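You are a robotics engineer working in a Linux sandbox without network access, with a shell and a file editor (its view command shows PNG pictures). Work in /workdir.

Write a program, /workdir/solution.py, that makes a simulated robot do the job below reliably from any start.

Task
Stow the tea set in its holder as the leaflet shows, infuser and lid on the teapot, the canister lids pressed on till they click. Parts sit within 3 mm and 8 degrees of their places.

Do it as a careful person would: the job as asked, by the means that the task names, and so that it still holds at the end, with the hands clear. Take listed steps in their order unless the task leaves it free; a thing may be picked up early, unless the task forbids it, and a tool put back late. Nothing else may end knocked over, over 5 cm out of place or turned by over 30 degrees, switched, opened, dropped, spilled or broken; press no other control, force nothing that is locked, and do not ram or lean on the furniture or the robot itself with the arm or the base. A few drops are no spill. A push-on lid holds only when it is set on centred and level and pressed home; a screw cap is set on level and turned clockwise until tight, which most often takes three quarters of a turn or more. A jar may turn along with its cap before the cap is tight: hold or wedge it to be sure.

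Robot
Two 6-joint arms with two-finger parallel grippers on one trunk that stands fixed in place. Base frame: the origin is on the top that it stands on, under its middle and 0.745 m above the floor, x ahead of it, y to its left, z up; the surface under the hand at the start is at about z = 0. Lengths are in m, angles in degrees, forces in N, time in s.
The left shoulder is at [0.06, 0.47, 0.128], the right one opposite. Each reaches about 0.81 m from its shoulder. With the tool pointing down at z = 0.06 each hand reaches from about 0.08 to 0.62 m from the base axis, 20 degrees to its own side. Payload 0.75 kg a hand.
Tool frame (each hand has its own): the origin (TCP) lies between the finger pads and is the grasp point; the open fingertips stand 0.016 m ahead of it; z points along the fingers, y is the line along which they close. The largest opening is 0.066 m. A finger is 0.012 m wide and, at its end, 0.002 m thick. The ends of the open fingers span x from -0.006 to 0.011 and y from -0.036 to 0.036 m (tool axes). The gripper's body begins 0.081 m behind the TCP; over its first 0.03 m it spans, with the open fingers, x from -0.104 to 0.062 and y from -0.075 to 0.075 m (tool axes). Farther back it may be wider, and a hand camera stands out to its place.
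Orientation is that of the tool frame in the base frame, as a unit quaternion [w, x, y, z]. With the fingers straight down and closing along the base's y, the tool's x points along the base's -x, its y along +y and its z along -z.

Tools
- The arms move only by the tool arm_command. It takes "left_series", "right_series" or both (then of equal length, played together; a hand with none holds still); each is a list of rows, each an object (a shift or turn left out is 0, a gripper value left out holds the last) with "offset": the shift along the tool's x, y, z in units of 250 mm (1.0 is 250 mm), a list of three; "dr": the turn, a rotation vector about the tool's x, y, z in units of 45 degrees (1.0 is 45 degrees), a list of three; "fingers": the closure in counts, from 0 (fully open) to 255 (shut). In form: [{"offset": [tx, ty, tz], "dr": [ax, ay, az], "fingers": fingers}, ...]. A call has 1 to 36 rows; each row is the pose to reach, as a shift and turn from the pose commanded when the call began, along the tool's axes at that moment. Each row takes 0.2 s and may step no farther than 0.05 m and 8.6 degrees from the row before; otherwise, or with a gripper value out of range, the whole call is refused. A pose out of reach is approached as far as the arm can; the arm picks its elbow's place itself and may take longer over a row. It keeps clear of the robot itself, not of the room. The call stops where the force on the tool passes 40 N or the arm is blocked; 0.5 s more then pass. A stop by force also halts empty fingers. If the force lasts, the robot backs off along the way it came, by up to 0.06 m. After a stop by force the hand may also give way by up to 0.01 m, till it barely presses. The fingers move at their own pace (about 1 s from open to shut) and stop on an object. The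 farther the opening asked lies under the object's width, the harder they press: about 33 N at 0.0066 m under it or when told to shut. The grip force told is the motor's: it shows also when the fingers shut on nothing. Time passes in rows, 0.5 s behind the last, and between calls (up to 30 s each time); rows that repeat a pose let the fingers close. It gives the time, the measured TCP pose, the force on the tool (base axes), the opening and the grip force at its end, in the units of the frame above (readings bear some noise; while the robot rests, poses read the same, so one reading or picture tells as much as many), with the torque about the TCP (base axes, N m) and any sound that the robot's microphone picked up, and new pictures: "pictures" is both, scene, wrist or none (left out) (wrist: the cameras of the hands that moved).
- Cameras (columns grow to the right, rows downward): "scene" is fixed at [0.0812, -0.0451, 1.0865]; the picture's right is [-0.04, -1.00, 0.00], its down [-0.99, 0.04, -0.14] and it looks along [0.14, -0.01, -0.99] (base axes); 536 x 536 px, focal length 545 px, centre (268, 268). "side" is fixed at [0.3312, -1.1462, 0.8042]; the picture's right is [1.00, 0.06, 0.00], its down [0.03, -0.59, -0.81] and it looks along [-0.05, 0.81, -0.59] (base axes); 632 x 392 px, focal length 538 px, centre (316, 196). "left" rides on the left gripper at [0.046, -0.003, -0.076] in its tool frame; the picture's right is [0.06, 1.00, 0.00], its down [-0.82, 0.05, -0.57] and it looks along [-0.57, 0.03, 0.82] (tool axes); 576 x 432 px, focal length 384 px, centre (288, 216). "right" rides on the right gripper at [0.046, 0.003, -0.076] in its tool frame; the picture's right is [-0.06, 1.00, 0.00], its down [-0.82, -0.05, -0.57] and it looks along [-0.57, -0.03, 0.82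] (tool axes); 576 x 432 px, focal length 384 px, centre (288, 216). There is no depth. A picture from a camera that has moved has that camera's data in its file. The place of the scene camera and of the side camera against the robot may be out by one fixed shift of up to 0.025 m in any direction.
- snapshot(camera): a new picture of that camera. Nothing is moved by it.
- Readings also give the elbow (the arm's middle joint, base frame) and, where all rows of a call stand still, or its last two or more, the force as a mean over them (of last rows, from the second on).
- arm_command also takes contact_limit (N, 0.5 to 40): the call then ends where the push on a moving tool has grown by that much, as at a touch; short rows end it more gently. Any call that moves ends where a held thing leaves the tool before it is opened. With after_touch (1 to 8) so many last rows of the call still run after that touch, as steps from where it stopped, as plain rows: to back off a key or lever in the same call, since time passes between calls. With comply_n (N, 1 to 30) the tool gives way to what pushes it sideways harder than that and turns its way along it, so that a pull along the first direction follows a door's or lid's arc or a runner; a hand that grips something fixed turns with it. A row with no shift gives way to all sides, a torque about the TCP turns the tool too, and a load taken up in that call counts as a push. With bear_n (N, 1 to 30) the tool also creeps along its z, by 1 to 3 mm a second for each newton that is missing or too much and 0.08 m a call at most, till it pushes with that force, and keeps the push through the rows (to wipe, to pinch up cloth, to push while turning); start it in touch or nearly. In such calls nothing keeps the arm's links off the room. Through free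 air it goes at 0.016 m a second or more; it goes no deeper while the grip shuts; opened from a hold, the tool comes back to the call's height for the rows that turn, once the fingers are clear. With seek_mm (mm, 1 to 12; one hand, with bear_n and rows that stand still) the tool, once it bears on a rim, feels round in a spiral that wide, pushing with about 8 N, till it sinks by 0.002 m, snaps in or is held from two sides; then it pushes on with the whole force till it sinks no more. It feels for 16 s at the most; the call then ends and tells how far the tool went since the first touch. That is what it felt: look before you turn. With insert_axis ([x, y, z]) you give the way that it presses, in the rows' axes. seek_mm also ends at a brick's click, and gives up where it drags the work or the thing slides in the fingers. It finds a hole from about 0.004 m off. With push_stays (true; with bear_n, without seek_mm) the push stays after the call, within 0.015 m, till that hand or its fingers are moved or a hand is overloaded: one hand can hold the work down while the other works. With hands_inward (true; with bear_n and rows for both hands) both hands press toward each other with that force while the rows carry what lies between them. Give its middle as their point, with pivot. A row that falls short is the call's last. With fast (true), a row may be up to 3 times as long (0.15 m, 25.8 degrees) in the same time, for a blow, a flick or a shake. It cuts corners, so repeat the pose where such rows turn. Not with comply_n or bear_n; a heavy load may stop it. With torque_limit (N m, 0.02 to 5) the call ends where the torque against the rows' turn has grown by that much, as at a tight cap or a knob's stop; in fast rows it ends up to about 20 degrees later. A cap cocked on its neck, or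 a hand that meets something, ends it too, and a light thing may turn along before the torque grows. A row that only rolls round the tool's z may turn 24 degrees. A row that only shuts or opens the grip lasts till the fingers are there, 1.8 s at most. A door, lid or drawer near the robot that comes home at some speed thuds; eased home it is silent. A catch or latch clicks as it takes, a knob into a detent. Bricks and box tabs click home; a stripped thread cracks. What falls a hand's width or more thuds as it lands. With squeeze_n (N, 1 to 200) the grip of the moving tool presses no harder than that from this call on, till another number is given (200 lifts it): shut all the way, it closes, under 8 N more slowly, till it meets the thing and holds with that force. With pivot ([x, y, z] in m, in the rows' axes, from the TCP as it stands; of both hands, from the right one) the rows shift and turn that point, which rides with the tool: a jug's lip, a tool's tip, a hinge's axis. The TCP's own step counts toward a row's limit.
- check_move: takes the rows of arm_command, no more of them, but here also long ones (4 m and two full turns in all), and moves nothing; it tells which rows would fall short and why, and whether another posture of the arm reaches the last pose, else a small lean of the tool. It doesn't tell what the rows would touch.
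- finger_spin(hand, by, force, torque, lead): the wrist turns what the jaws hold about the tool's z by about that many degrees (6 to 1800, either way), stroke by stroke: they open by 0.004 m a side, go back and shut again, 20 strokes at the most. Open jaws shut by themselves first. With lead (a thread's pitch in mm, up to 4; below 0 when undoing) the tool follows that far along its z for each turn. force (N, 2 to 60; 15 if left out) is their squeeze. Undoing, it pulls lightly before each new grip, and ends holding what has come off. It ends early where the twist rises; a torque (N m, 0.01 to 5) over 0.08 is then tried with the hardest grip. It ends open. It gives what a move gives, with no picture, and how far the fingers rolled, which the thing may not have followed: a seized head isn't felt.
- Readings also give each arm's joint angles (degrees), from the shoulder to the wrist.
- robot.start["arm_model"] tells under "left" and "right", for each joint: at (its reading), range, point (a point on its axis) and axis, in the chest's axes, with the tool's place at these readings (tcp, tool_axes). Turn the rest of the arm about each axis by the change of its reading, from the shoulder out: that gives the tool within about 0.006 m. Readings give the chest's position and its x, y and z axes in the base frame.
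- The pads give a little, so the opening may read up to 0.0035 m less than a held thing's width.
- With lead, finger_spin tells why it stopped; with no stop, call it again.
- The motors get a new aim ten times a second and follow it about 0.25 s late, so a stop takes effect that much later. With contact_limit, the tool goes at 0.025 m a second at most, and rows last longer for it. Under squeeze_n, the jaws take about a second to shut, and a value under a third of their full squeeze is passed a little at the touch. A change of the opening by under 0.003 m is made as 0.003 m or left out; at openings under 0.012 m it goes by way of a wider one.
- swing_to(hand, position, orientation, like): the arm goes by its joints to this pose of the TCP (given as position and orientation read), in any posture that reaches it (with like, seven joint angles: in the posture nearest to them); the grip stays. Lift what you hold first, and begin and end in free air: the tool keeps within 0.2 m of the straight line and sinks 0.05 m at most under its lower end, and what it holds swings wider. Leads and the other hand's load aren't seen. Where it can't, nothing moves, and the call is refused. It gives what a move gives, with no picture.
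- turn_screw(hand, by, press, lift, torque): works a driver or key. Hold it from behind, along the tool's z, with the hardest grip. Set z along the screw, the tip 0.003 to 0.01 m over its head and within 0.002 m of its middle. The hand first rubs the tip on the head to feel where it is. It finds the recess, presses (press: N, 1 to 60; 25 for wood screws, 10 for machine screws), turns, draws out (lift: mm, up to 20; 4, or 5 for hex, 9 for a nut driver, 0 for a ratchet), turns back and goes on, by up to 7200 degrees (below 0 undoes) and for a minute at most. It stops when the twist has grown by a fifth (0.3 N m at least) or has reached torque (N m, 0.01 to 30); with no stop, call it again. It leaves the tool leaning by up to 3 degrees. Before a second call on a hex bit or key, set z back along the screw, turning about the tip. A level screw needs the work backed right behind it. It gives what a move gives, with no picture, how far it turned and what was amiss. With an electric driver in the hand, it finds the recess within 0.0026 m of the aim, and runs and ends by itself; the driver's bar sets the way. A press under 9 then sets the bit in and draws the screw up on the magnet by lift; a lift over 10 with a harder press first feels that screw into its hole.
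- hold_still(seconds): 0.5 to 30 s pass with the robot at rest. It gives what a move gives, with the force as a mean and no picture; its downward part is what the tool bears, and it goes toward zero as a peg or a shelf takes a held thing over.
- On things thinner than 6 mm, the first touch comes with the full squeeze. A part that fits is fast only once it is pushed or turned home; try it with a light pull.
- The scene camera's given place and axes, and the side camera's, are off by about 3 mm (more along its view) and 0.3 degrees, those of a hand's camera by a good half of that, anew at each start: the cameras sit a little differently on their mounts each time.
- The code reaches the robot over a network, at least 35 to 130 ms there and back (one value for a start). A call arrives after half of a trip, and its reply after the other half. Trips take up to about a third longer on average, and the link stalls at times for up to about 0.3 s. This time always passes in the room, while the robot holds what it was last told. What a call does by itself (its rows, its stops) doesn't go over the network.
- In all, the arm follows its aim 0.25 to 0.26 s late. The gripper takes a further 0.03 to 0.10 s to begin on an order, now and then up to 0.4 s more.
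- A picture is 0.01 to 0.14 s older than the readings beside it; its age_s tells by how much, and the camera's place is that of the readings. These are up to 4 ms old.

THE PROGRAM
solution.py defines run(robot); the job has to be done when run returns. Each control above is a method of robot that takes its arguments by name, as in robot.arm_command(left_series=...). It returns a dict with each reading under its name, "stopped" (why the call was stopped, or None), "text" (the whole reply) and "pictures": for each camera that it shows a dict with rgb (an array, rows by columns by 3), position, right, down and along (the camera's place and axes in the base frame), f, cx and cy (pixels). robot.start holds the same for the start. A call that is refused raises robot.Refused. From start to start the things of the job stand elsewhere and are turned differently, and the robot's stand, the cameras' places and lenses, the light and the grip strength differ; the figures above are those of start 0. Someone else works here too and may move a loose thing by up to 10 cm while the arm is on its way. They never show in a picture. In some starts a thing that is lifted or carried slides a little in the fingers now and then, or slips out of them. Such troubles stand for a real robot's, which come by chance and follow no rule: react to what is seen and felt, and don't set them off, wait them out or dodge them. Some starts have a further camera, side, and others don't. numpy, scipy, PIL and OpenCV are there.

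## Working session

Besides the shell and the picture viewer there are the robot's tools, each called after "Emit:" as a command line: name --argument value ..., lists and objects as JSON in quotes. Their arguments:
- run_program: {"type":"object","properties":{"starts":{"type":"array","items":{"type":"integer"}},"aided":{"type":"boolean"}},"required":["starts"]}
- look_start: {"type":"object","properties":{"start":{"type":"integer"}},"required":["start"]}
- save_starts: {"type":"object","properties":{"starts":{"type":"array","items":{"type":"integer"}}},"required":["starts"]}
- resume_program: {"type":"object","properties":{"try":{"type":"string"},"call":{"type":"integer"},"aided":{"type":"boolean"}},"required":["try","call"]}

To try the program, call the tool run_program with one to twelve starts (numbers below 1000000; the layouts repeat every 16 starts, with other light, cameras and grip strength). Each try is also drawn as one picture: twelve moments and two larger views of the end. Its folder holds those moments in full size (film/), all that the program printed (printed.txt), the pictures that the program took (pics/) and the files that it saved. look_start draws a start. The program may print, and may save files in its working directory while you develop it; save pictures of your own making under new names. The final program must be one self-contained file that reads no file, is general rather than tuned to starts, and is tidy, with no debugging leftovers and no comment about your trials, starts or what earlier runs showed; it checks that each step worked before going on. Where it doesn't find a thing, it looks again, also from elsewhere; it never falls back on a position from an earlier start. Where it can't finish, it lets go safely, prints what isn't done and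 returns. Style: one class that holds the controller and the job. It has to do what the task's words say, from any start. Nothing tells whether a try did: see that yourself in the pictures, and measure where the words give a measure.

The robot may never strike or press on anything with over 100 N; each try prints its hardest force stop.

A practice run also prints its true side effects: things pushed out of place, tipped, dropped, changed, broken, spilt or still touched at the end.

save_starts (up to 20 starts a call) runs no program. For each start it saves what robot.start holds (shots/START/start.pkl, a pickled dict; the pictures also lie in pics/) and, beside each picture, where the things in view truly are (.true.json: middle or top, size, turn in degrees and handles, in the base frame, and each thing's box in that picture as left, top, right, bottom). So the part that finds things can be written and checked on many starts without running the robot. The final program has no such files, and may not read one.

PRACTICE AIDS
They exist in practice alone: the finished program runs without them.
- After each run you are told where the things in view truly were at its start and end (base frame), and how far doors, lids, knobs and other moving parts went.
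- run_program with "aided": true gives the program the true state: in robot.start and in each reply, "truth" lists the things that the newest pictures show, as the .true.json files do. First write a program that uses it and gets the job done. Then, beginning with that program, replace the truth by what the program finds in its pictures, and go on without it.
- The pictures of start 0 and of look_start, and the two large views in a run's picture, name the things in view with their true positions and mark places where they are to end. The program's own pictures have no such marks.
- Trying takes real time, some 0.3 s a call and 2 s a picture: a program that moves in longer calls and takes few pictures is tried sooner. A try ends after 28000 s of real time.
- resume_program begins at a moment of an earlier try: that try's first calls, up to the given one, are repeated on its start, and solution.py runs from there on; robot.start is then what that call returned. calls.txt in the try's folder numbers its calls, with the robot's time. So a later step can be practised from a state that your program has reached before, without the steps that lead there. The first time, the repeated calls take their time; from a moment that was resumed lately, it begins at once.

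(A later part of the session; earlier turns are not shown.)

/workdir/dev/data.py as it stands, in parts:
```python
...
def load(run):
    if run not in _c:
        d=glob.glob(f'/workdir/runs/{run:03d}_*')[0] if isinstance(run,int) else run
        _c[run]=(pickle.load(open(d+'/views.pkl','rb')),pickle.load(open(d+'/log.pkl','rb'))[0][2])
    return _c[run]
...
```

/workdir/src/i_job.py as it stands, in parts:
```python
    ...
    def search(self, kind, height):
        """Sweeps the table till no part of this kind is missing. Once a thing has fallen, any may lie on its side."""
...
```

```bash
cd /workdir; cat src/i_job.py src/z_run.py; cat dev/devcls.py dev/x_all.py; cat dev/sb.sh dev/sd.sh dev/mv.py dev/seated.py dev/ed.py
```

```text
    # -------------------------------------------------------------------------------------- job

    def search(self, kind, height):
        """Sweeps the table till no part of this kind is missing. Once a thing has fallen, any may lie on its side."""
        for thing in [thing for thing in self.loose_things() if thing.kind in self.surplus()]:
            self.last_seen.setdefault(kind, thing.pose[:3, 3])
            self.forget(thing)
        examined = []
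        for view in self.sweep(height, self.last_seen.get(kind)):
            self.take_stock(view)
            for thing in itertools.chain(self.loose_things(kind), self.strays(view, kind) if self.fallen else ()):
                if thing.doubtful:
                    middle = middle_of(kind, thing.pose)
                    self.things = [other for other in self.things if other is not thing]
                    if all(norm(middle - spot) > 0.02 for spot in examined):
                        examined.append(middle)
                        self.things.append(thing)
                        self.examine(thing)
                if kind not in self.missing() and not any(other.doubtful for other in self.loose_things(kind)):
                    return
        self.fallen.add(kind)

    def find(self, name):
        """A loose thing for this place, first one that is not standing on the table. A missing one is searched for."""
        kind = PLACES[name].kind
        for thing in self.loose_things(kind):
            if thing.doubtful and not self.beneath(thing.pose):
                self.examine(thing)
        for height in (0.2, 0.25, 0.16):
            if kind in self.missing():
                self.search(kind, height)
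        if not self.loose_things(kind):
            raise Lost(f"the {kind} is nowhere to be seen")
        return min(self.loose_things(kind), key=lambda thing: (
            2 - thing.pose[1, 3] if stands_on_table(thing) else apart(thing.pose, self.seat_of(name))))

    def recover(self):
        """After a setback: gets the arms in step, stands down what is still held and lifts the hands."""
        for arm in self.arms.values():
            if not arm.in_step:
                self.get_in_step(arm)
            if arm.held:
                self.set_fingers(arm, 0)
                arm.held.pose = self.tool(arm) @ arm.grip
                if arm.width < 0.4 * arm.hold.width:
                    self.forget(arm.held, fallen=True)
                    arm.held = None
            if not arm.parked:
                with suppress(NoWay):
                    self.glide(arm, lifted(arm, self.tool(arm), np.clip(0.13 - self.tool(arm)[2, 3], 0.005, 0.06)))
            if arm.held and self.attempt < 7:
                self.set_down(arm, self.spot_for_held(arm))
            elif arm.held:
                self.let_go(arm)

    def let_go(self, arm):
        """The last resort with a thing that cannot be set down properly: lowers it till it touches and opens the fingers."""
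        with suppress(Setback):
            self.play(arm, straight(arm.aim, raised(arm.aim, -arm.aim[2, 3])), contact_limit=10)
        arm.held.pose = self.tool(arm) @ arm.grip
        self.forget(arm.held, fallen=True)
        arm.held = None
        self.get_in_step(arm)
        self.set_fingers(arm, loose(arm.hold))
        self.glide(arm, lifted(arm, self.tool(arm), 0.07))

    def spot_for_held(self, arm):
        """Where the held thing can be set down: upright, or else as it hangs under the hand."""
        thing, room, grip = arm.held, self.room(), inv(arm.grip)
        for rotation in (np.eye(3), pointing_down(0) @ arm.grip[:3, :3]):
            for spot in self.free_spots(thing, BEFORE_ARM[arm.hand]):
                poses = [resting(thing.kind, spot, about_z(turn * DEG) @ rotation) for turn in range(0, 360, 20)]
                efforts = [self.effort(arm, room, stations(KINDS[thing.kind], pose, grip, HOVER), loose(arm.hold)) for pose in poses]
                if min(efforts) < 5 + self.attempt:
                    return poses[np.argmin(efforts)]
        raise Setback(f"there is no room to set the {thing.kind} down")

    def stow(self, name):
        """Takes one part to its place, by way of spots on the table where need be."""
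        for _ in range(5):
            thing = self.find(name)
            thing.doubtful = self.attempt >= 3
            plan = self.route(thing, name)
            self.trace("plan", name, thing, plan)
            here = self.rehearse(plan) if name == "tongs" and not plan.aside else plan.goal
            self.pick(thing, plan)
            if not plan.aside:
                return self.put(plan.arm, name, plan.goal, here)
            self.set_down(plan.arm, plan.goal)
        raise Setback(f"the {name} gets no nearer to its place")

    def withdraw(self):
        for arm in self.arms.values():
            self.park(arm)

    def persist(self, step, *what):
        """Does a step, and after a setback recovers and tries again. Tells whether the step is done."""
        self.tried = []
        for self.attempt in range(10):
            try:
                if self.trouble:
                    self.recover()
                self.trouble = None
                step(*what)
                return True
            except (Setback, self.robot.Refused) as setback:
                self.trace("setback", setback)
                self.trouble = setback
                if isinstance(setback, Lost):
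                    break
        print(f"Gave up a step: {self.trouble}.")
        return False

    def undone(self):
        return [name for name in PLACES if not self.thing_at(name)]

    def uppermost(self):
        """The placed things with nothing on them, sorted by the hand that put them there."""
        covered = [PLACES[thing.place].on for thing in self.placed_things()]
        return sorted((thing for thing in self.placed_things() if thing.place not in covered),
                      key=lambda thing: thing.lookout[0].hand)

    def run(self):
        if self.persist(self.get_bearings):
            self.persist(self.find_wall)
            self.persist(self.survey)
            for _ in range(3):
                for name in self.undone():
                    if PLACES[name].on not in self.undone():
                        self.persist(self.stow, name)
                for thing in self.uppermost():
                    self.persist(self.review, thing)
                if not self.undone():
                    break
        self.persist(self.withdraw)
        print(f"Not done: {', '.join(self.undone())}." if self.undone() else "The tea set is stowed.")

    def trace(self, *what):
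        pass


def run(robot):
    TeaSetStower(robot).run()

import pickle, time, traceback, os
from PIL import Image
np.set_printoptions(linewidth=200, suppress=True, precision=2)
def say(*a):
    with open('dbg.txt', 'a') as f: print(*a, file=f)
def d6(T, point=(0,0,0)): return np.r_[(carried(T, point) - point) * 1e3, vector_of(T[:3, :3]) / DEG].round(2)
class Spy:
    def __init__(s, robot): s.r = robot; s.start = robot.start; s.Refused = robot.Refused; s.log = [('start', {}, robot.start)]; s.truth = robot.start.get('truth'); s.t = 0; s.n = 0
    def __getattr__(s, name):
        def call(**kw):
            r = getattr(s.r, name)(**kw); s.n += 1; s.t = r.get('time', s.t)
            s.log.append((name, kw, {k: v for k, v in r.items() if k != 'pictures'}))
            if r.get('truth') is not None: s.truth = r['truth']
            s.last = r
            extra = [l for l in r['text'].split('\n') if not l.startswith(('time', 'left_', 'right_', 'chest', 'left joints allow', 'right joints allow', 'stops so far')) and l.strip()]
            if name != 'snapshot' and extra: say('   #', s.n, name, ' | '.join(extra)[:400])
            return r
        return call
def draw(view,shape,pose,im=None,col=(255,0,0)):
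    if im is None:
        im=np.clip((view.rgb/255.)**0.7*290,0,255).astype(np.uint8).copy(); im[(view.hidden>0)&(np.indices(view.hidden.shape).sum(0)%7==0)]=(120,0,120)
    px,n,_=outline_in(view,shape,pose,pose[:3,3]); s=in_sight(view,px)
    for p,ok in zip(px,s):
        if ok: cv2.circle(im,tuple(np.round((p-0.5)*16).astype(int)),14,col,-1,cv2.LINE_AA,4)
    return im
NAMES = {'clay teapot': 'teapot', 'tea infuser': 'infuser', 'tea pitcher': 'pitcher', 'black tea canister': 'black canister', 'gold tea canister': 'gold canister', 'pair of tea tongs': 'tongs'}
class Dev(TeaSetStower):
    def __init__(s, robot):
        s.views = {}; super().__init__(Spy(robot)); os.makedirs('dv', exist_ok=True)
    def look(s, arm):
        v = super().look(arm); v.n = s.robot.n; v.hand = arm.hand; v.width = arm.width; v.raw = s.robot.last['pictures'][arm.hand]['rgb']; v.im = None
        s.views[v.n] = dict(pose=v.pose, tool=v.tool, width=v.width, rgb=v.raw, hand=arm.hand, held=arm.held and arm.held.kind, grip=arm.grip, holder=s.holder, leaflet=s.leaflet, truth=s.robot.truth, things=[(t.kind,t.pose,t.place) for t in s.things])
        return v
    def true(s, name):
        T = s.robot.truth or []; h = [t for t in T if 'holder' in t['name']]; t = [t for t in T if name in t['name']]
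        if not h or not t: return ''
        Hd = standing(*h[0]['centre'][:2], 0, (h[0]['yaw'] + 90) * DEG); t = t[0]
        return 'TRUE %s yaw %.0f tilt %s' % (carried(inv(Hd), t['centre']) * 1e3 - (-96, 0, 32), t['yaw'] - h[0]['yaw'], t['tilt'])
    def near(s, k, pose):
        T = [x for x in s.robot.truth or [] if NAMES.get(x['name'], x['name']) == k]
        if not T: return ''
        t = min(T, key=lambda x: norm(x['centre'] - middle_of(k, pose))); return 'TRUE %s t%s' % (np.array(t['centre']) * 1e3, t['tilt'])
    def keep(s, v): Image.fromarray(v.im).save(f'dv/{v.n:04d}.jpg', quality=88)
    def trace(s, what, *a):
        pre = f'{s.robot.n:4d} {s.robot.t:6.1f}'
        if what == 'thing':
            v, shape, fit, guess = a; v.im = draw(v, shape, fit.pose, v.im); s.keep(v)
            say(pre, 'thing sup %.2f n %d' % (fit.support, fit.seen), d6(inv(guess) @ fit.pose), 'tilt %.1f' % (tilt_of(fit.pose) / DEG))
        elif what == 'holder':
            v, fit, seat = a
            if fit:
                m = Record(**{**vars(v), 'hidden': v.hidden.copy()}); s.hide_things(m, s.things)
                v.im = draw(m, holder_shape([t.place for t in s.things if t.place]), fit.pose, v.im, (0, 255, 0)); s.keep(v)
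                say(pre, 'holder sup %.2f n %d' % (fit.support, fit.seen), d6(inv(s.holder) @ fit.pose, carried(inv(s.holder), seat[:3, 3])))
            else: say(pre, 'holder None')
        elif what == 'steer':
            arm, pts, tg = a; say(pre, 'steer', ((carried(s.tool(arm), pts) - tg) @ about_z(arm.joints[0])).ravel() * 1e3)
        elif what == 'gripped':
            arm, thing, grip = a; say(pre, 'gripped', thing.kind, 'w %.1f' % (arm.width * 1e3), d6(inv(thing.pose @ grip) @ s.tool(arm)))
        elif what == 'lowered':
            arm, here, level = a; T = s.tool(arm) @ arm.grip; say(pre, 'lowered to %.1f' % (level * 1e3), np.r_[(T - here)[:3, 3] @ about_z(arm.joints[0]) * 1e3, vector_of(T[:3, :3] @ here[:3, :3].T) @ about_z(arm.joints[0]) / DEG], 'F', s.robot.last[arm.hand + '_force'], 'w %.1f' % (arm.width * 1e3))
        elif what == 'laid':
            arm, pose = a; say(pre, 'laid', carried(inv(pose) @ s.tool(arm) @ arm.grip, TONGS_ENDS).ravel() * 1e3 - TONGS_ENDS.ravel() * 1e3, 'F', s.robot.last[arm.hand + '_force'], s.true('tongs'))
        elif what == 'stock':
            v, new = a; im = None
            for t in s.loose_things(): im = draw(v, KINDS[t.kind].shape, t.pose, im)
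            if im is not None: v.im = im; s.keep(v)
            s.views[v.n]['sweep'] = True
            say(pre, 'stock', v.hand, [(t.kind, *(t.pose[:2, 3] * 1e3).round().astype(int).tolist(), round(t.evidence)) for t in new], 'missing', sum(s.missing().values()))
        elif what == 'strays':
            v, k, fits = a
            for f in fits: v.im = draw(v, KINDS[k].shape, f.pose, v.im, (0, 255, 255))
            if fits: s.keep(v)
            say(pre, 'strays', k, ['%s t%.0f %.2f/%.0f' % ((middle_of(k, f.pose) * 1e3).round(), tilt_of(f.pose) / DEG, f.support, evidence(f)) for f in fits], s.near(k, fits[0].pose) if fits else '')
        elif what == 'examined':
            t, vs, rs, best = a; k = t.kind
            for v, f in zip(vs, best):
                v.im = draw(v, KINDS[k].shape, f.pose); s.keep(v)
            if best:
                alt = {}
                for r in rs: key = int(round(tilt_of(r[0].pose) / DEG / 30) * 30); alt[key] = max(alt.get(key, 0), round(sum(map(evidence, r))))
                say(pre, 'EXAMINED', k, [v.n for v in vs], ['%s t%.0f %.2f/%.0f' % ((middle_of(k, f.pose) * 1e3).round(), tilt_of(f.pose) / DEG, f.support, evidence(f)) for f in best], alt, s.near(k, best[0].pose))
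        elif what == 'plan':
            name, t, p = a; say(pre, '===== PLAN', name, t.pose[:3, 3] * 1e3, p.arm.hand, 'effort %.1f lean %.0f' % (p.effort, np.arccos(-p.grip[2, 2]) / DEG), 'ASIDE %s t%.0f hold %d' % (p.goal[:2, 3], tilt_of(p.goal) / DEG, KINDS[t.kind].holds.index(p.hold)) if p.aside else '', 'cpu %.0f' % time.process_time())
        elif what == 'seated': say(pre, 'SEATED', a[0], d6(a[1]), 'tilt %.1f' % (tilt_of(a[1]) / DEG), s.true('tongs') if a[0] == 'tongs' else '')
        elif what == 'pressed': say(pre, 'pressed', a[1], 'F', s.robot.last[a[0].hand + '_force'])
        elif what == 'wall':
            v, end = a; v.im = draw(v, flat_shape([(200, (end or 0.5) * 1e3, 0), (700, (end or 0.5) * 1e3, 0)], spacing=10, rising=False), np.eye(4)); s.keep(v); say(pre, 'WALL', end)
        elif what == 'setback': say(pre, 'SETBACK', a[0])
        else: say(pre, what, *a)
    def get_bearings(s):
        super().get_bearings()
        say('holder', s.holder[:2, 3] * 1e3, yaw_of(s.holder) / DEG, 'leaflet', s.leaflet[:2, 3], s.leaflet_half)
        for arm in s.arms.values(): say(arm.hand, len(arm.sights), arm.error[:6] / DEG, arm.error[12:15] * 1e3, 'fr', arm.friction / DEG)
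    def save(s):
        pickle.dump(s.robot.log, open('log.pkl', 'wb')); pickle.dump(s.views, open('views.pkl', 'wb'))

def run(robot):
    s = Dev(robot)
    try: s.run()
    except Exception: say(traceback.format_exc()); print(traceback.format_exc())
    finally: s.save()
for d in /workdir/runs/$1*; do echo "== ${d##*/}"; grep -E "SETBACK|#|Trace" $d/dbg.txt | grep -v "heard: snap$" | cut -c1-${2:-190} | awk '{k=$0; sub(/^ *[0-9#]+ +[0-9.]+ /,"",k); k=substr(k,1,45); c[k]++; if(c[k]<=2) print}' ; done
for d in /workdir/runs/$1*; do echo "== ${d##*/}"; grep -E "DROP|RESULT.*False|EXAM|SETBACK|ASIDE|Trace|heard: [^s]" $d/dbg.txt | sed 's/; the commanded pose.*//; s/(the readings.*//; s/stopped in row.*hand)://; s/===== //; s/ cpu.*//; s/\[[0-9]*, [0-9]*\] //' | tr -s ' ' | cut -c1-${2:-165} | awk '{k=$0; sub(/^ *[0-9#]+ +[0-9.]+ /,"",k); k=substr(k,1,34); c[k]++; if(c[k]<=2) print}' ; done
import sys
from PIL import Image,ImageDraw
fs=sys.argv[1:]; cols=min(3,len(fs)); W=Image.new('RGB',(576*cols,432*((len(fs)+cols-1)//cols)))
for i,f in enumerate(fs):
    r,n=f.split(':'); import glob
    im=Image.open(glob.glob(f'/workdir/runs/{r}/dv/{int(n):04d}.jpg')[0]); ImageDraw.Draw(im).text((4,4),f,fill=(255,255,0)); W.paste(im,((i%cols)*576,(i//cols)*432))
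W.save('/workdir/v/a.png')
import sys,re,glob,numpy as np,collections
np.set_printoptions(linewidth=200,suppress=True,precision=1)
D=collections.defaultdict(list)
for pat in sys.argv[1:]:
  for f in glob.glob(f'/workdir/runs/{pat}*/dbg.txt'):
    for l in open(f):
        m=re.search(r'SEATED ([a-z ]+?) ?\d? \[(.*)\] tilt (.*)',l)
        if m: v=np.array(m[2].split(),float); D[m[1]].append([np.hypot(v[0],v[1]),v[2],float(m[3]),v[5]])
for k,v in D.items():
    v=np.array(v); print('%-16s'%k,len(v),'xy max %.1f'%v[:,0].max(),'z %.1f..%.1f mean %.1f'%(v[:,1].min(),v[:,1].max(),v[:,1].mean()),'tilt max %.1f'%v[:,2].max(),'yaw',v[:,3] if k in('teapot','pitcher','tongs') else '')
def sub(f,a,b,n=1):
    s=open('/workdir/src/'+f).read(); assert s.count(a)>=1,(f,a); assert n is None or s.count(a)==n,(f,a,s.count(a)); open('/workdir/src/'+f,'w').write(s.replace(a,b))
def cut(f,a,b,new):
    "replace from the start of a up to (not including) the start of b"
    s=open('/workdir/src/'+f).read(); i=s.index(a); j=s.index(b,i) if b else len(s); open('/workdir/src/'+f,'w').write(s[:i]+new+s[j:])
G,S,X,K,R,F,C,H,J='a_geometry.py b_shapes.py c_edges.py d_kinds.py e_room.py f_finding.py g_class.py h_handling.py i_job.py'.split()
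```

```bash
cd /workdir; ls runs | tail -12; for s in 40 42 43; do echo "=== $s"; f=$(ls -d runs/030_start$s)/dbg.txt; awk '/PLAN infuser/{p=1} /PLAN pitcher/{p=0} p' $f | cut -c1-170 | grep -v "steer" | head -70; done
```

```text
028_start38
028_start39
029_start40
029_start41
030_start40
030_start42
030_start43
030_start44
030_start45
030_start46
030_start47
030_start53
=== 40
  86  157.1 ===== PLAN infuser [112.43 248.4    0.01] left effort 2.1 lean 10  cpu 20
  88  163.6 thing sup 0.79 n 140 [ 0.03 -0.64  0.48 -0.03 -0.05 -0.  ] tilt 0.1
  91  166.5 thing sup 0.79 n 140 [-0.33  0.21 -0.03 -0.05  0.05 -0.  ] tilt 0.1
  94  171.2 gripped infuser w 38.8 [-0.2   0.29  1.35 -0.05 -0.43 -0.32]
  96  173.0 thing sup 0.79 n 110 [ 0.02 -0.12 -0.07 -0.12 -0.01  0.  ] tilt 0.5
  98  177.9 thing sup 0.85 n 111 [-0.15 -0.16 -0.04 -0.06 -0.04  0.  ] tilt 0.4
  98  177.9 holder sup 0.98 n 43 [-0.31  0.7  -0.21  0.01  0.02 -0.05]
 100  179.3 thing sup 0.83 n 111 [ 0.01  0.05 -0.02  0.07 -0.01 -0.  ] tilt 0.7
 100  179.3 holder sup 0.97 n 30 [ 0.12  0.38  0.12 -0.02  0.01 -0.04]
 101  180.7 lowered to 33.0 [ 0.11  2.88 36.27  0.6   0.04 -0.01] F [-2.3, 3.4, -1.0] w 38.8
 103  183.6 lowered to 23.0 [-0.93  0.26 20.83 -0.04  0.47 -0.21] F [1.1, -2.9, -0.9] w 38.8
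 104  185.8 lowered to -2.0 [ 0.15 -0.29 -0.11 -0.03  0.34  0.21] F [0.5, 0.2, 5.0] w 38.8
 109  191.4 holder sup 0.95 n 93 [ 0.03  1.08  0.21  0.03  0.05 -0.03]
 109  191.4 thing sup 0.76 n 138 [-0.07  0.61  0.37  0.59 -0.87 -0.  ] tilt 0.7
 109  191.4 SEATED infuser [ 0.77  0.53  0.16  0.55 -0.56 15.2 ] tilt 0.8 
 109  191.4 ===== PLAN teapot lid [471.62 228.52  -0.05] left effort 0.7 lean 10  cpu 22
 111  194.6 thing sup 0.77 n 83 [-1.07  0.9  -0.13  0.   -0.   -0.  ] tilt 0.0
 114  197.9 thing sup 0.77 n 80 [ 0.05 -0.31  0.07 -0.    0.01  0.  ] tilt 0.0
 118  203.1 gripped teapot lid w 12.6 [-0.88 -1.25 -0.6   0.25 -0.16 -0.11]
 120  204.8 thing sup 0.80 n 57 [ 0.35 -0.27 -0.44 -1.1  -2.27  0.  ] tilt 2.1
 122  210.0 thing sup 0.80 n 58 [-0.08  0.08  0.65  1.43  2.06  0.  ] tilt 2.2
 122  210.0 holder sup 0.96 n 44 [ 0.28  0.59  0.32 -0.01  0.01 -0.07]
 124  211.9 thing sup 0.81 n 58 [-0.13  0.1   0.24  0.16  0.5   0.  ] tilt 1.6
 124  211.9 holder sup 0.94 n 53 [ 0.16  0.42  0.04 -0.02  0.02 -0.12]
 125  213.3 lowered to 12.0 [ 0.69  0.28 15.23  0.15  1.29  0.07] F [-4.0, 3.4, -2.0] w 12.2
 130  218.8 lowered to 2.0 [ 0.26 -0.16  1.33 -0.23  1.64 -0.1 ] F [2.3, -3.0, 0.7] w 12.2
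 131  220.0 lowered to -2.0 [ 0.94  0.07  0.98 -0.23  1.28 -0.02] F [2.3, -3.1, 3.5] w 12.2
 136  225.8 holder sup 0.98 n 149 [-0.01  0.61  0.12 -0.01  0.   -0.03]
 136  225.8 thing sup 0.72 n 71 [-1.21  0.53  1.66 -1.06 -2.37 -0.  ] tilt 1.4
 136  225.8 SEATED teapot lid [-0.13  0.08  2.6  -0.33 -1.34 44.89] tilt 1.3 
 136  225.8 SETBACK the teapot lid does not sit right
 137  227.2 ===== PLAN teapot lid [422.57   7.17  62.6 ] right effort 1.6 lean 18  cpu 24
 140  235.8 thing sup 0.73 n 84 [ 0.74  0.32 -2.52  0.7   0.07 -0.  ] tilt 1.0
 143  239.0 thing sup 0.68 n 82 [ 0.15  0.    0.21 -0.33  0.46 -0.  ] tilt 0.7
 146  243.2 gripped teapot lid w 12.2 [-0.33  0.34  0.92 -0.34 -0.04 -0.17]
 148  245.2 thing sup 0.79 n 54 [ 0.18 -0.2  -0.5   2.25  0.04  0.  ] tilt 1.1
 150  247.3 thing sup 0.83 n 56 [-0.03  0.5   0.46 -1.27  0.07  0.  ] tilt 1.3
 150  247.3 holder sup 0.95 n 54 [-0.33 -0.3  -0.1  -0.01  0.02  0.06]
 152  249.3 thing sup 0.83 n 55 [-0.02 -0.46 -0.41  1.63 -0.3  -0.  ] tilt 0.7
 152  249.3 holder sup 0.94 n 47 [-0.31 -0.24 -0.49  0.02  0.05  0.08]
 153  250.7 lowered to 12.0 [ 0.09  0.15 15.43 -0.48 -0.93 -0.24] F [-2.3, -4.1, -1.0] w 12.2
 154  252.6 lowered to 2.0 [ 0.29  0.5   2.93 -0.55 -1.02 -0.24] F [0.3, 1.2, 1.0] w 12.2
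 155  253.8 lowered to -2.0 [ 1.95  0.13  0.52 -0.71 -1.48 -0.14] F [0.6, 0.7, 6.7] w 12.2
 160  259.6 holder sup 0.96 n 75 [-0.62 -0.44 -0.15 -0.03  0.04  0.05]
 160  259.6 thing sup 0.69 n 73 [-0.33 -0.88 -0.58 -0.46 -0.14 -0.  ] tilt 1.2
 160  259.6 SEATED teapot lid [-1.24  0.91 -0.43  1.25 -0.32 29.88] tilt 1.3 
=== 42
 110  230.9 ===== PLAN infuser [218.62 486.76   0.15] left effort 1.1 lean 10  cpu 59
 112  235.4 thing sup 0.67 n 115 [ 1.29  0.86  0.58  0.   -0.   -0.  ] tilt 0.0
 115  238.5 thing sup 0.67 n 117 [-0.01  0.01 -0.35 -0.02  0.01 -0.  ] tilt 0.0
 118  243.1 gripped infuser w 39.8 [ 0.36  0.45 -0.04  0.02  0.11 -0.32]
 120  244.9 thing sup 0.67 n 110 [-0.49 -0.13  0.04  0.14  0.64 -0.  ] tilt 0.5
 122  250.5 thing sup 0.73 n 109 [ 0.23 -0.5  -0.24 -0.83 -0.31 -0.  ] tilt 0.7
 122  250.5 holder sup 0.97 n 69 [-0.06 -0.58 -0.16  0.01 -0.02 -0.06]
 124  251.9 thing sup 0.75 n 110 [ 0.01  0.17 -0.09  0.31  0.05  0.  ] tilt 0.6
 124  251.9 holder sup 0.97 n 66 [-0.02 -0.46 -0.1   0.04 -0.01  0.05]
 125  254.0 lowered to 33.0 [ 1.22 -1.86 34.46 -0.1   0.21  0.25] F [0.2, -1.0, 0.8] w 39.3
 128  257.7 lowered to 23.0 [ 1.05  0.2  24.09  0.38  0.29 -0.07] F [2.6, -2.5, -0.1] w 39.3
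 129  260.1 lowered to -2.0 [ 0.55  0.67  0.35  0.45 -0.02 -0.17] F [0.5, -1.0, 9.3] w 39.3
 134  265.6 holder sup 0.97 n 95 [-0.11 -0.54 -0.21  0.01  0.03  0.  ]
 134  265.6 thing sup 0.70 n 114 [-0.15  0.    1.04 -0.17 -0.15  0.  ] tilt 0.6
 134  265.6 SEATED infuser [ -0.15   0.8    1.5    0.58  -0.35 104.88] tilt 0.6 
 134  265.6 ===== PLAN teapot lid [295.77 279.75  -0.38] left effort 0.0 lean 0  cpu 61
 136  269.1 thing sup 0.76 n 81 [ 0.76 -0.43  0.69 -0.   -0.02 -0.  ] tilt 0.0
 139  272.4 thing sup 0.74 n 78 [ 0.09 -0.17  0.31 -0.03  0.01  0.  ] tilt 0.0
 143  277.8 gripped teapot lid w 12.2 [-0.36  0.94 -0.22 -0.22 -0.1   0.  ]
 145  279.6 thing sup 0.81 n 55 [ 0.3  -0.19 -0.27  0.3  -0.49  0.  ] tilt 0.7
 147  284.4 thing sup 0.73 n 54 [ 0.06  0.07 -0.5  -0.77 -1.87  0.  ] tilt 1.8
 147  284.4 holder sup 0.98 n 59 [-0.33 -0.36 -0.04  0.01  0.01 -0.07]
 149  285.8 thing sup 0.74 n 53 [-0.19  0.01  0.27  0.08 -0.38  0.  ] tilt 0.3
 149  285.8 holder sup 0.98 n 57 [-0.18 -0.1  -0.08  0.02 -0.01 -0.04]
 150  287.8 lowered to 12.0 [-0.56 -2.93  9.26 -0.09  0.23 -0.22] F [-2.7, 3.7, -0.6] w 12.2
 153  291.5 lowered to 2.0 [ 0.57  0.43  2.61  0.66 -0.07 -0.23] F [2.6, -3.5, -0.5] w 12.2
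 154  292.7 lowered to -2.0 [ 0.9   0.45  0.4   0.69 -0.43 -0.25] F [4.2, -3.1, 3.2] w 12.2
 159  298.6 holder sup 0.97 n 104 [-0.29 -0.25  0.12 -0.   -0.02 -0.01]
 159  298.6 thing sup 0.72 n 79 [-1.11  0.2   2.59  0.24 -0.35  0.  ] tilt 1.3
 159  298.6 SEATED teapot lid [  0.07   0.27   2.77   0.32  -1.21 -30.28] tilt 1.2 
 159  298.6 SETBACK the teapot lid does not sit right
 160  300.0 ===== PLAN teapot lid [427.05  68.14  62.77] left effort 0.5 lean 0  cpu 63
 162  303.1 thing sup 0.70 n 79 [ 1.   -1.13 -3.97 -4.03  1.54 -0.  ] tilt 3.4
 165  306.5 thing sup 0.75 n 77 [-0.01 -0.38  0.04  0.76 -1.6  -0.  ] tilt 2.9
 170  312.9 gripped teapot lid w 12.5 [ 0.08  0.11  0.07 -0.51  0.05 -0.04]
 172  314.8 thing sup 0.78 n 55 [-0.26  0.51  1.16 -0.16  0.81  0.  ] tilt 3.1
 174  316.2 thing sup 0.83 n 55 [-0.06  0.15  0.07  0.56  0.01  0.  ] tilt 0.7
 174  316.2 holder sup 0.97 n 145 [-0.07  0.1   0.11  0.07  0.02  0.07]
 176  318.3 thing sup 0.72 n 55 [ 0.    0.06  0.06  0.2  -0.32  0.  ] tilt 0.3
 176  318.3 holder sup 0.96 n 135 [-0.07  0.   -0.1   0.12  0.04  0.04]
 177  320.3 lowered to 12.0 [ 0.14 -2.69 12.21  0.14 -0.25 -0.13] F [2.0, -2.3, -0.8] w 12.5
 180  324.0 lowered to 2.0 [ 0.27  0.44  2.83  0.83 -0.35 -0.17] F [0.8, -0.6, 0.9] w 12.5
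 181  325.2 lowered to -2.0 [ 0.44  0.59  0.61  0.72 -0.58 -0.19] F [0.1, -1.0, 8.2] w 12.5
 186  332.1 holder sup 0.97 n 261 [ 0.18 -0.02 -0.09  0.01 -0.03 -0.07]
 186  332.1 thing sup 0.70 n 81 [ 0.07 -0.17 -0.37 -0.38 -0.19 -0.  ] tilt 1.0
 186  332.1 SEATED teapot lid [  0.47  -0.21   0.23  -0.26  -0.95 -30.07] tilt 1.0 
=== 43
  88  162.3 ===== PLAN infuser [203.32 473.07   0.2 ] left effort 1.8 lean 18  cpu 21
  90  167.6 thing sup 0.83 n 106 [ 0.39  0.73  0.1   0.    0.   -0.  ] tilt 0.0
  93  170.7 thing sup 0.87 n 106 [-0.01  0.    0.03  0.    0.01 -0.  ] tilt 0.0
  96  175.6 gripped infuser w 39.6 [-0.28 -0.04  0.43 -0.22  0.09 -0.06]
  98  177.4 thing sup 0.89 n 96 [-0.57  0.01 -0.5   0.1   0.42  0.  ] tilt 0.2
 100  182.4 thing sup 0.89 n 96 [ 0.   -0.19 -0.03 -0.37 -0.05 -0.  ] tilt 0.5
 100  182.4 holder sup 0.98 n 145 [ 0.44 -0.28 -0.07  0.11  0.   -0.03]
 102  184.6 thing sup 0.90 n 96 [ 0.1  -0.21 -0.06 -0.32 -0.14  0.  ] tilt 0.5
 102  184.6 holder sup 0.95 n 130 [ 0.27 -0.39  0.16  0.13 -0.01 -0.13]
 103  186.0 lowered to 33.0 [ 0.    0.34 33.16 -0.42  0.12 -0.39] F [0.5, -1.1, 0.2] w 39.6
 104  187.8 lowered to 23.0 [ 0.95  0.33 24.83 -0.35 -0.15 -0.08] F [-0.4, 0.0, 0.8] w 39.6
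 105  190.2 lowered to -2.0 [-0.03 -0.14  0.07 -0.37 -0.04 -0.26] F [1.1, -1.8, 8.9] w 39.6
 110  196.1 holder sup 0.96 n 190 [ 0.62 -0.4   0.15  0.12 -0.02 -0.18]
 110  196.1 thing sup 0.90 n 106 [-0.03  0.25  1.1  -0.29  0.01 -0.  ] tilt 0.5
 110  196.1 SEATED infuser [-0.01 -0.23  1.18 -0.55 -0.29 14.79] tilt 0.6 
 110  196.1 ===== PLAN teapot lid [315.48 584.2   -0.22] left effort 0.0 lean 0  cpu 23
 112  201.0 thing sup 0.79 n 81 [-0.57  0.03  0.08  0.01  0.04 -0.  ] tilt 0.1
 115  204.2 thing sup 0.80 n 78 [ 0.2   0.06 -0.02 -0.01 -0.02 -0.  ] tilt 0.1
 118  208.6 gripped teapot lid w 12.1 [-0.15 -0.99  0.13  0.23 -0.03  0.27]
 120  210.4 thing sup 0.86 n 51 [ 0.2   0.07 -0.71  0.44 -2.5  -0.  ] tilt 2.4
 122  217.3 thing sup 0.81 n 50 [-0.04  0.03 -0.07  0.41  0.25  0.  ] tilt 0.4
 122  217.3 holder sup 0.98 n 56 [ 0.27 -0.38 -0.35 -0.02  0.01 -0.09]
 124  219.4 thing sup 0.87 n 52 [-0.07 -0.21  0.23 -0.13 -0.05  0.  ] tilt 0.2
 124  219.4 holder sup 0.98 n 47 [ 0.02 -0.34 -0.39 -0.04  0.01 -0.08]
 125  220.9 lowered to 12.0 [ 0.57 -1.15 13.19 -0.16 -0.34 -0.52] F [-0.2, -0.4, 0.6] w 12.1
 130  226.6 lowered to 2.0 [ 0.88 -0.3   2.15 -0.26  0.01 -0.47] F [0.8, -0.2, 0.7] w 12.1
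 131  227.8 lowered to -2.0 [ 1.15 -0.16  0.93 -0.21 -0.22 -0.49] F [1.0, -0.8, 4.5] w 12.1
 136  233.7 holder sup 0.98 n 99 [-0.11 -0.1   0.13  0.    0.09 -0.06]
 136  233.7 thing sup 0.80 n 78 [-1.24 -0.02  2.18  1.3  -0.59 -0.  ] tilt 1.5
 136  233.7 SEATED teapot lid [ 0.05  0.35  2.57  1.35 -0.79 14.49] tilt 1.6 
 136  233.7 SETBACK the teapot lid does not sit right
 137  235.1 ===== PLAN teapot lid [453.22 175.61  62.57] left effort 0.4 lean 0  cpu 25
 139  238.1 thing sup 0.79 n 81 [ 1.17  0.27 -2.22  0.74  1.69 -0.  ] tilt 2.1
 142  241.5 thing sup 0.76 n 80 [-0.04 -0.11  0.01 -0.73 -0.12  0.  ] tilt 1.4
 145  245.9 gripped teapot lid w 12.3 [-0.29  0.21 -0.39  0.09  0.12  0.33]
 147  247.9 thing sup 0.82 n 54 [ 0.2  -0.07 -0.51  1.06 -1.08  0.  ] tilt 2.0
 149  249.3 thing sup 0.88 n 54 [ 0.07 -0.03  0.08  0.06 -0.22  0.  ] tilt 0.4
 149  249.3 holder sup 0.95 n 91 [-0.46 -0.45 -0.31  0.03 -0.02  0.01]
 151  251.3 thing sup 0.87 n 54 [ 0.07  0.01  0.09  0.08 -0.4  -0.  ] tilt 0.4
 151  251.3 holder sup 0.93 n 86 [-0.37 -0.45 -0.21  0.09 -0.05  0.02]
 152  253.3 lowered to 12.0 [-0.09  0.09 11.6  -0.29 -0.29 -0.01] F [-0.3, -0.7, 0.4] w 12.3
 153  255.1 lowered to 2.0 [-0.2   0.3   1.92 -0.31 -0.29 -0.08] F [0.6, 0.4, 0.5] w 12.3
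 154  256.3 lowered to -2.0 [ 0.87  1.02  0.68 -0.37 -0.61 -0.09] F [1.1, 0.2, 4.3] w 12.3
 159  262.2 holder sup 0.97 n 112 [-0.07 -0.5   0.04 -0.02 -0.01 -0.03]
 159  262.2 thing sup 0.80 n 80 [-0.39 -0.39  1.5   0.44  0.8  -0.  ] tilt 0.5
 159  262.2 SEATED teapot lid [-0.42  0.58  1.93  0.43  0.23 14.96] tilt 0.5 
```

```bash
cd /workdir; python dev/mv.py 030_start40:136 030_start42:159 030_start43:136 030_start40:140 030_start42:162 030_start43:139; python - <<'E'
import pickle
for s,n in ((40,136),(42,159),(43,136)):
    V=pickle.load(open(f'/workdir/runs/030_start{s}/views.pkl','rb'))
    for k in sorted(V):
        if n<=k<=n+25:
            print(s,k,[(t['name'],t['centre'],t['tilt']) for t in V[k]['truth'] if 'lid' in t['name'] or 'infuser' in t['name']])
E
```

```text
40 136 [('tea infuser', [0.425, 0.004, 0.048], 0), ('teapot lid', [0.425, 0.004, 0.073], 0)]
40 140 [('tea infuser', [0.425, 0.004, 0.048], 0), ('teapot lid', [0.425, 0.004, 0.073], 0)]
40 143 [('tea infuser', [0.425, 0.004, 0.048], 0), ('teapot lid', [0.425, 0.004, 0.073], 0)]
40 148 [('tea infuser', [0.425, 0.004, 0.048], 0), ('teapot lid', [0.425, 0.002, 0.107], 1)]
40 150 [('tea infuser', [0.425, 0.004, 0.048], 0), ('teapot lid', [0.425, 0.004, 0.099], 2)]
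40 152 [('tea infuser', [0.425, 0.004, 0.048], 0), ('teapot lid', [0.424, 0.002, 0.082], 2)]
40 160 [('tea infuser', [0.425, 0.004, 0.048], 1), ('teapot lid', [0.424, 0.005, 0.073], 1)]
42 159 [('tea infuser', [0.424, 0.068, 0.048], 0), ('teapot lid', [0.425, 0.068, 0.073], 0)]
42 162 [('tea infuser', [0.424, 0.068, 0.048], 0), ('teapot lid', [0.425, 0.068, 0.073], 0)]
42 165 [('tea infuser', [0.424, 0.068, 0.048], 0), ('teapot lid', [0.425, 0.068, 0.073], 0)]
42 172 [('tea infuser', [0.424, 0.068, 0.048], 0), ('teapot lid', [0.424, 0.067, 0.119], 0)]
42 174 [('tea infuser', [0.424, 0.068, 0.048], 0), ('teapot lid', [0.423, 0.068, 0.1], 3)]
42 176 [('tea infuser', [0.424, 0.068, 0.048], 0), ('teapot lid', [0.422, 0.066, 0.093], 2)]
43 136 [('tea infuser', [0.454, 0.173, 0.048], 0), ('teapot lid', [0.454, 0.172, 0.073], 0)]
43 139 [('tea infuser', [0.454, 0.173, 0.048], 0), ('teapot lid', [0.454, 0.172, 0.073], 0)]
43 142 [('tea infuser', [0.454, 0.173, 0.048], 0), ('teapot lid', [0.454, 0.172, 0.073], 0)]
43 147 [('tea infuser', [0.454, 0.173, 0.048], 0), ('teapot lid', [0.454, 0.172, 0.113], 1)]
43 149 [('tea infuser', [0.454, 0.173, 0.048], 0), ('teapot lid', [0.452, 0.172, 0.099], 2)]
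43 151 [('tea infuser', [0.454, 0.173, 0.048], 0), ('teapot lid', [0.453, 0.172, 0.092], 3)]
43 159 [('tea infuser', [0.454, 0.173, 0.048], 0), ('teapot lid', [0.454, 0.173, 0.073], 0)]
```

View /workdir/v/a.png

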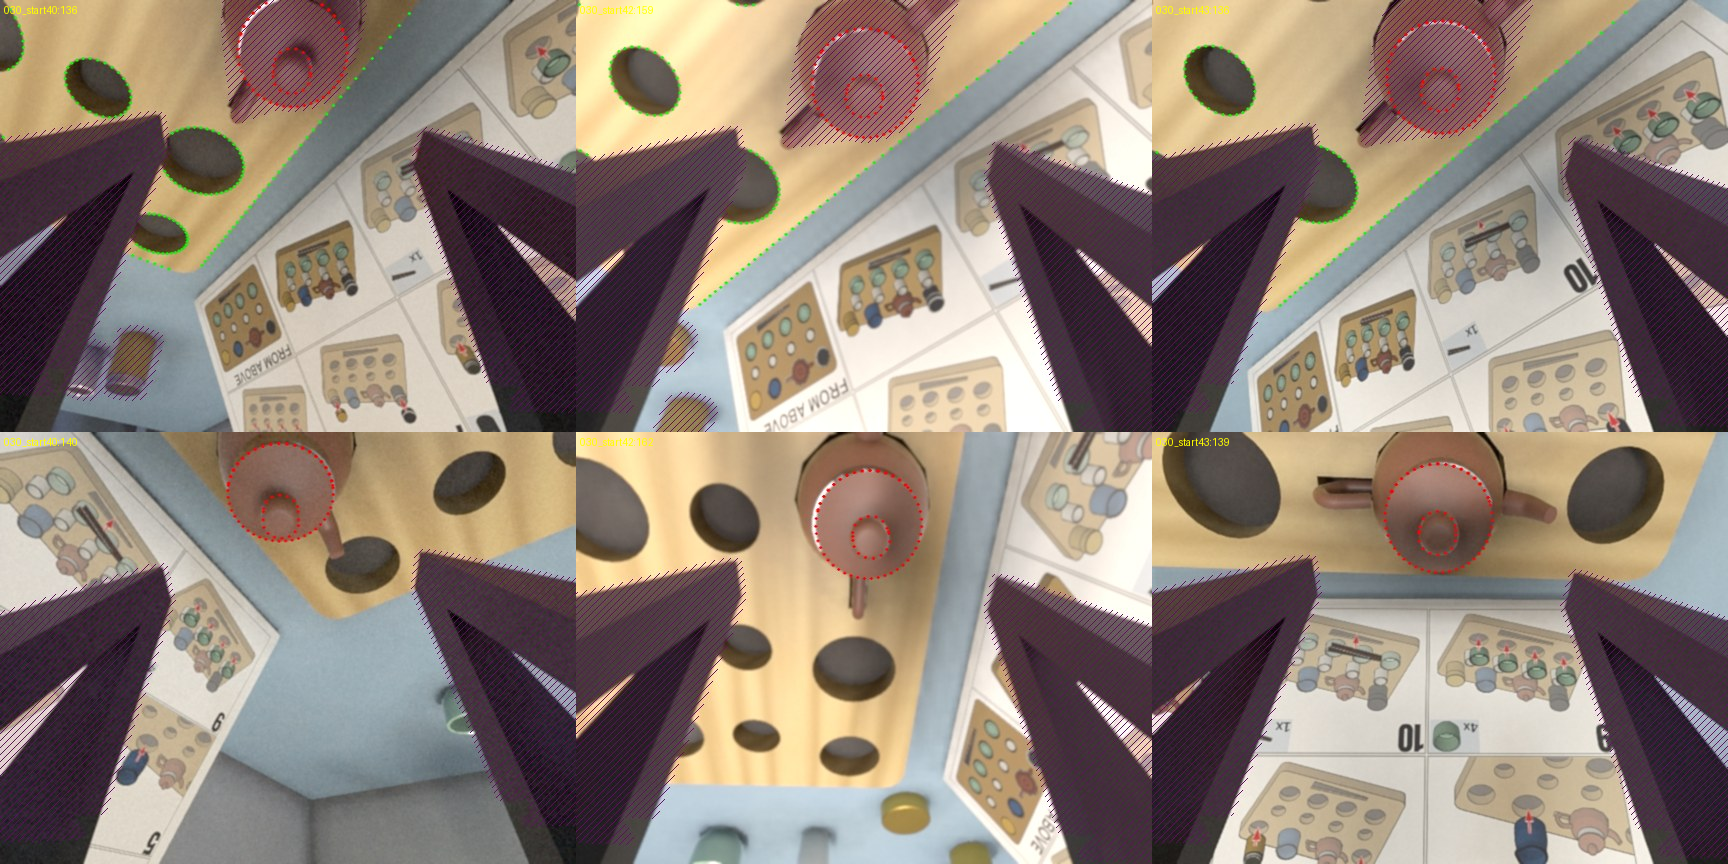

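```bash
cd /workdir; cat > dev/seated.py <<'E'
import sys,re,glob,numpy as np,collections
np.set_printoptions(linewidth=200,suppress=True,precision=1)
D=collections.defaultdict(list)
for pat in sys.argv[1:]:
  for f in glob.glob(f'/workdir/runs/{pat}*/dbg.txt'):
    for l in open(f):
        m=re.search(r'SEATED ([a-z ]+?) ?\d? \[([^\]]*)\] tilt ([0-9.]+)',l)
        if m: v=np.array(m[2].split(),float); D[m[1]].append([np.hypot(v[0],v[1]),v[2],float(m[3]),abs(v[5])])
for k,v in D.items():
    v=np.array(v); q=lambda c: np.percentile(v[:,c],[0,50,90,98,100])
    print('%-16s'%k,len(v),'xy',q(0),'z',q(1),'tilt',q(2),'yaw' ,q(3) if k in('teapot','pitcher','tongs') else '')
E
python dev/seated.py 028 029 030; sh dev/sb.sh 028; sh dev/sb.sh 030
```

```text
teapot           17 xy [0.1 0.9 1.9 2.  2. ] z [-0.3  0.8  1.   1.1  1.2] tilt [0.1 0.3 0.4 0.6 0.6] yaw [0.  0.2 0.8 0.9 1. ]
infuser          17 xy [0.1 1.  1.9 2.3 2.3] z [-0.2  0.4  1.1  1.4  1.5] tilt [0.1 0.5 0.7 0.8 0.8] yaw 
teapot lid       36 xy [0.1 0.7 1.2 1.8 1.9] z [-0.9  0.5  2.3  2.7  2.8] tilt [0.1 1.1 1.7 2.  2.3] yaw 
pitcher          36 xy [0.1 0.8 1.7 3.1 4. ] z [-3.5  0.   0.5  0.7  0.8] tilt [0.1 0.4 0.8 2.3 2.7] yaw [0.  0.7 1.7 1.9 2. ]
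black canister   18 xy [0.1 0.9 1.6 1.7 1.7] z [-1.2 -0.2  0.3  0.6  0.6] tilt [0.2 0.7 1.4 1.7 1.8] yaw 
gold canister    18 xy [0.3 1.  1.3 1.4 1.4] z [-0.6  0.4  0.8  1.   1. ] tilt [0.1 1.  1.7 2.3 2.5] yaw 
black lid        37 xy [0.3 0.7 1.4 1.7 2. ] z [-0.5  0.5  1.   2.6  2.7] tilt [0.2 0.6 2.6 3.8 4. ] yaw 
gold lid         36 xy [0.2 0.8 1.4 1.7 1.8] z [-0.5  0.3  0.9  1.1  1.2] tilt [0.2 0.5 1.1 1.4 1.8] yaw 
aroma cup        134 xy [0.  0.9 1.7 2.3 2.6] z [-1.1  0.3  0.6  0.8  1.1] tilt [0.  0.6 1.2 1.6 2.3] yaw 
tasting cup      134 xy [0.1 0.7 1.4 2.1 2.2] z [0.  0.6 0.8 0.9 1.1] tilt [0.  0.2 0.4 0.6 0.8] yaw 
tongs            36 xy [0.2 1.2 2.2 2.4 2.5] z [-0.9 -0.3  0.3  0.6  0.7] tilt [0.  0.6 1.4 1.8 1.8] yaw [0.  0.1 1.1 1.9 1.9]
== 028_start32
 195  329.6 SETBACK the black canister is not where it was
== 028_start33
== 028_start34
 543  848.6 SETBACK the tongs does not sit right
== 028_start35
 557  886.3 SETBACK the tongs does not sit right
== 028_start36
  84  155.3 SETBACK the infuser is not where it was
 570  887.3 SETBACK the tongs does not sit right
== 028_start37
 285  478.0 SETBACK the black lid does not sit right
== 028_start38
== 028_start39
   # 100 arm_command stopped in row 10 (left hand): the held thing left the tool; the commanded pose is now the measured one
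 100  188.9 SETBACK the left arm was stopped: stopped in row 10 (left hand): the held thing left the tool; the commanded pose is now the measured one
 252  519.1 SETBACK the black canister is not where it was
== 030_start40
 136  225.8 SETBACK the teapot lid does not sit right
== 030_start42
  59  117.4 SETBACK the teapot is not where it was
   # 75 arm_command stopped in row 17 (left hand): the held thing left the tool; the commanded pose is now the measured one
  75  146.9 SETBACK the left arm was stopped: stopped in row 17 (left hand): the held thing left the tool; the commanded pose is now the measured one
 159  298.6 SETBACK the teapot lid does not sit right
   # 530 arm_command stopped in row 9 (left hand): the held thing left the tool; the commanded pose is now the measured one
 530  851.1 SETBACK the left arm was stopped: stopped in row 9 (left hand): the held thing left the tool; the commanded pose is now the measured one
== 030_start43
 136  233.7 SETBACK the teapot lid does not sit right
 264  434.1 SETBACK the black lid is not where it was
== 030_start44
  89  166.8 SETBACK the infuser is not where it was
== 030_start45
== 030_start46
   # 154 arm_command stopped in row 6 (right hand): the held thing left the tool; the commanded pose is now the measured one
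 154  258.8 SETBACK the right arm was stopped: stopped in row 6 (right hand): the held thing left the tool; the commanded pose is now the measured one
 186  344.8 SETBACK the pitcher is turned otherwise than it seemed
== 030_start47
== 030_start53
 264  462.2 SETBACK the black lid is not where it was
```

```bash
cd /workdir; grep -H "SEATED pitcher" runs/02[89]*/dbg.txt runs/030*/dbg.txt | awk -F'[][]' '{split($2,a," "); if (a[1]^2+a[2]^2>4 || a[3]<-1) print}'; grep -H "SEATED black lid" runs/02[89]*/dbg.txt runs/030*/dbg.txt | awk -F'[][]' '{split($2,a," "); if (a[3]>2) print}'; for r in 028 030; do for d in runs/${r}*; do echo $d $(grep -c "PLAN" $d/dbg.txt) $(grep "PLAN" $d/dbg.txt | awk '{print $5$6$7}' | sed 's/\[.*//' | sort | uniq -c | awk '$1>1{print $2":"$1}' | tr '\n' ' '); done; done
```

```text
runs/030_start40/dbg.txt: 185  294.5 SEATED pitcher [ 0.11  0.56 -2.19 -0.23  0.16 -0.2 ] tilt 0.3 
runs/030_start40/dbg.txt: 538  804.7 SEATED pitcher [-0.3   0.67 -2.23 -0.22  0.23 -0.43] tilt 0.3 
runs/030_start42/dbg.txt: 213  374.6 SEATED pitcher [ 0.73  2.63  0.83  1.38 -0.74 -0.19] tilt 1.6 
runs/030_start43/dbg.txt: 207  342.3 SEATED pitcher [-0.79  0.74 -2.31 -0.32  0.36 -1.79] tilt 0.5 
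runs/030_start43/dbg.txt: 565  885.3 SEATED pitcher [-0.14  0.92 -2.59 -0.31  0.47 -1.87] tilt 0.6 
runs/030_start45/dbg.txt: 167  272.4 SEATED pitcher [-1.63 -0.28 -2.08  2.39 -1.3  -2.04] tilt 2.7 
runs/030_start45/dbg.txt: 554  864.4 SEATED pitcher [-3.93 -0.6  -3.46  2.15  0.27 -1.65] tilt 2.2 
runs/028_start36/dbg.txt: 288  466.3 SEATED black lid [  -0.04    0.99    2.31    4.47    0.46 -120.18] tilt 3.7 
runs/028_start36/dbg.txt: 299  483.6 SEATED black lid [  -0.52    0.09    2.54    1.01    0.83 -120.21] tilt 1.1 
runs/028_start37/dbg.txt: 285  478.0 SEATED black lid [0.42 1.91 2.68 0.16 1.36 0.31] tilt 1.4 
runs/028_start32 20 blackcanister:3 blacklid:2
runs/028_start33 18 blackcanister:2
runs/028_start34 20 blackcanister:2 blacklid:2 tongs:2
runs/028_start35 20 blackcanister:2 blacklid:2 tongs:2
runs/028_start36 20 blackcanister:2 infuser:2 tongs:2
runs/028_start37 19 blacklid:2 teapot:2
runs/028_start38 19 blackcanister:2 blacklid:2
runs/028_start39 22 blackcanister:3 infuser:4
runs/030_start40 18 teapotlid:2
runs/030_start42 21 teapot:3 teapotlid:2 tongs:2
runs/030_start43 20 blacklid:2 pitcher:2 teapotlid:2
runs/030_start44 19 blacklid:2 infuser:2
runs/030_start45 20 blackcanister:2 blacklid:2 pitcher:2
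runs/030_start46 21 blacklid:2 pitcher:4
runs/030_start47 18 blackcanister:2
runs/030_start53 20 blacklid:3 teapot:2
```

```bash
cd /workdir; python dev/mv.py 030_start45:167 030_start45:554 030_start43:565 030_start40:538 030_start42:213 028_start37:285; grep -A22 "554 .*SEATED" runs/030_start45/dbg.txt | cut -c1-150
```

```text
 554  864.4 SEATED pitcher [-3.93 -0.6  -3.46  2.15  0.27 -1.65] tilt 2.2 
 556  868.8 holder sup 0.87 n 23 [ 0.17  0.11 -0.04  0.01 -0.   -0.02]
 556  868.8 thing sup 0.86 n 92 [ 0.01  0.23  0.21  0.33 -0.54 -0.  ] tilt 0.6
 556  868.8 SEATED aroma cup 3 [  0.72   0.45   0.25   0.16  -0.62 -30.21] tilt 0.6 
 558  871.5 holder sup 0.95 n 41 [ 0.36 -0.01  0.16  0.01 -0.01 -0.02]
 558  871.5 thing sup 0.70 n 106 [ 0.35  0.07  0.53 -0.83 -0.91 -0.  ] tilt 1.2
 558  871.5 SEATED gold lid [ -1.35  -0.21   0.38  -1.15  -0.51 -45.48] tilt 1.2 
 560  874.3 holder sup 0.85 n 24 [-0.46  0.12 -0.09 -0.01  0.03  0.03]
 560  874.3 thing sup 0.86 n 94 [ 0.25  0.24 -0.55  1.95 -0.15  0.  ] tilt 2.0
 560  874.3 SEATED aroma cup 1 [  1.91   1.05  -0.47   1.81  -0.94 -45.37] tilt 2.0 
 562  877.0 holder sup 0.86 n 49 [ 0.16  0.17  0.27  0.01 -0.03 -0.02]
 562  877.0 thing sup 0.88 n 125 [ 0.4   0.13  0.56  0.   -0.56  0.  ] tilt 0.6
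 562  877.0 SEATED tasting cup 3 [-0.15  0.55  0.29 -0.01 -0.53  0.22] tilt 0.5 
 564  879.6 holder None
 564  879.6 thing sup 0.86 n 92 [-0.15  0.17  0.37  0.27 -0.23  0.  ] tilt 0.4
 564  879.6 SEATED aroma cup 2 [ -0.33  -1.12   0.37   0.17  -0.32 -45.11] tilt 0.4 
 564  879.6 ===== PLAN pitcher [426.61 -40.48   8.54] right effort 2.0 lean 10  cpu 56
 566  884.4 thing sup 0.74 n 130 [ 1.49  0.86  1.07  0.93 -0.49  0.76] tilt 3.1
 569  887.6 thing sup 0.74 n 130 [ 0.68 -1.14  0.48 -1.11 -0.32 -0.47] tilt 2.1
 569  887.6 steer [ 0.03 -0.6   0.28]
 572  893.3 gripped pitcher w 47.5 [-0.93 -0.31  0.74  0.   -0.08  0.28]
 574  895.8 thing sup 0.30 n 77 [ 1.71  0.53  0.42 -0.01 -1.21 -0.02] tilt 2.9
 574  895.8 thing sup 0.46 n 83 [ 3.55  4.   -4.74  0.25  0.87  2.35] tilt 1.9
```

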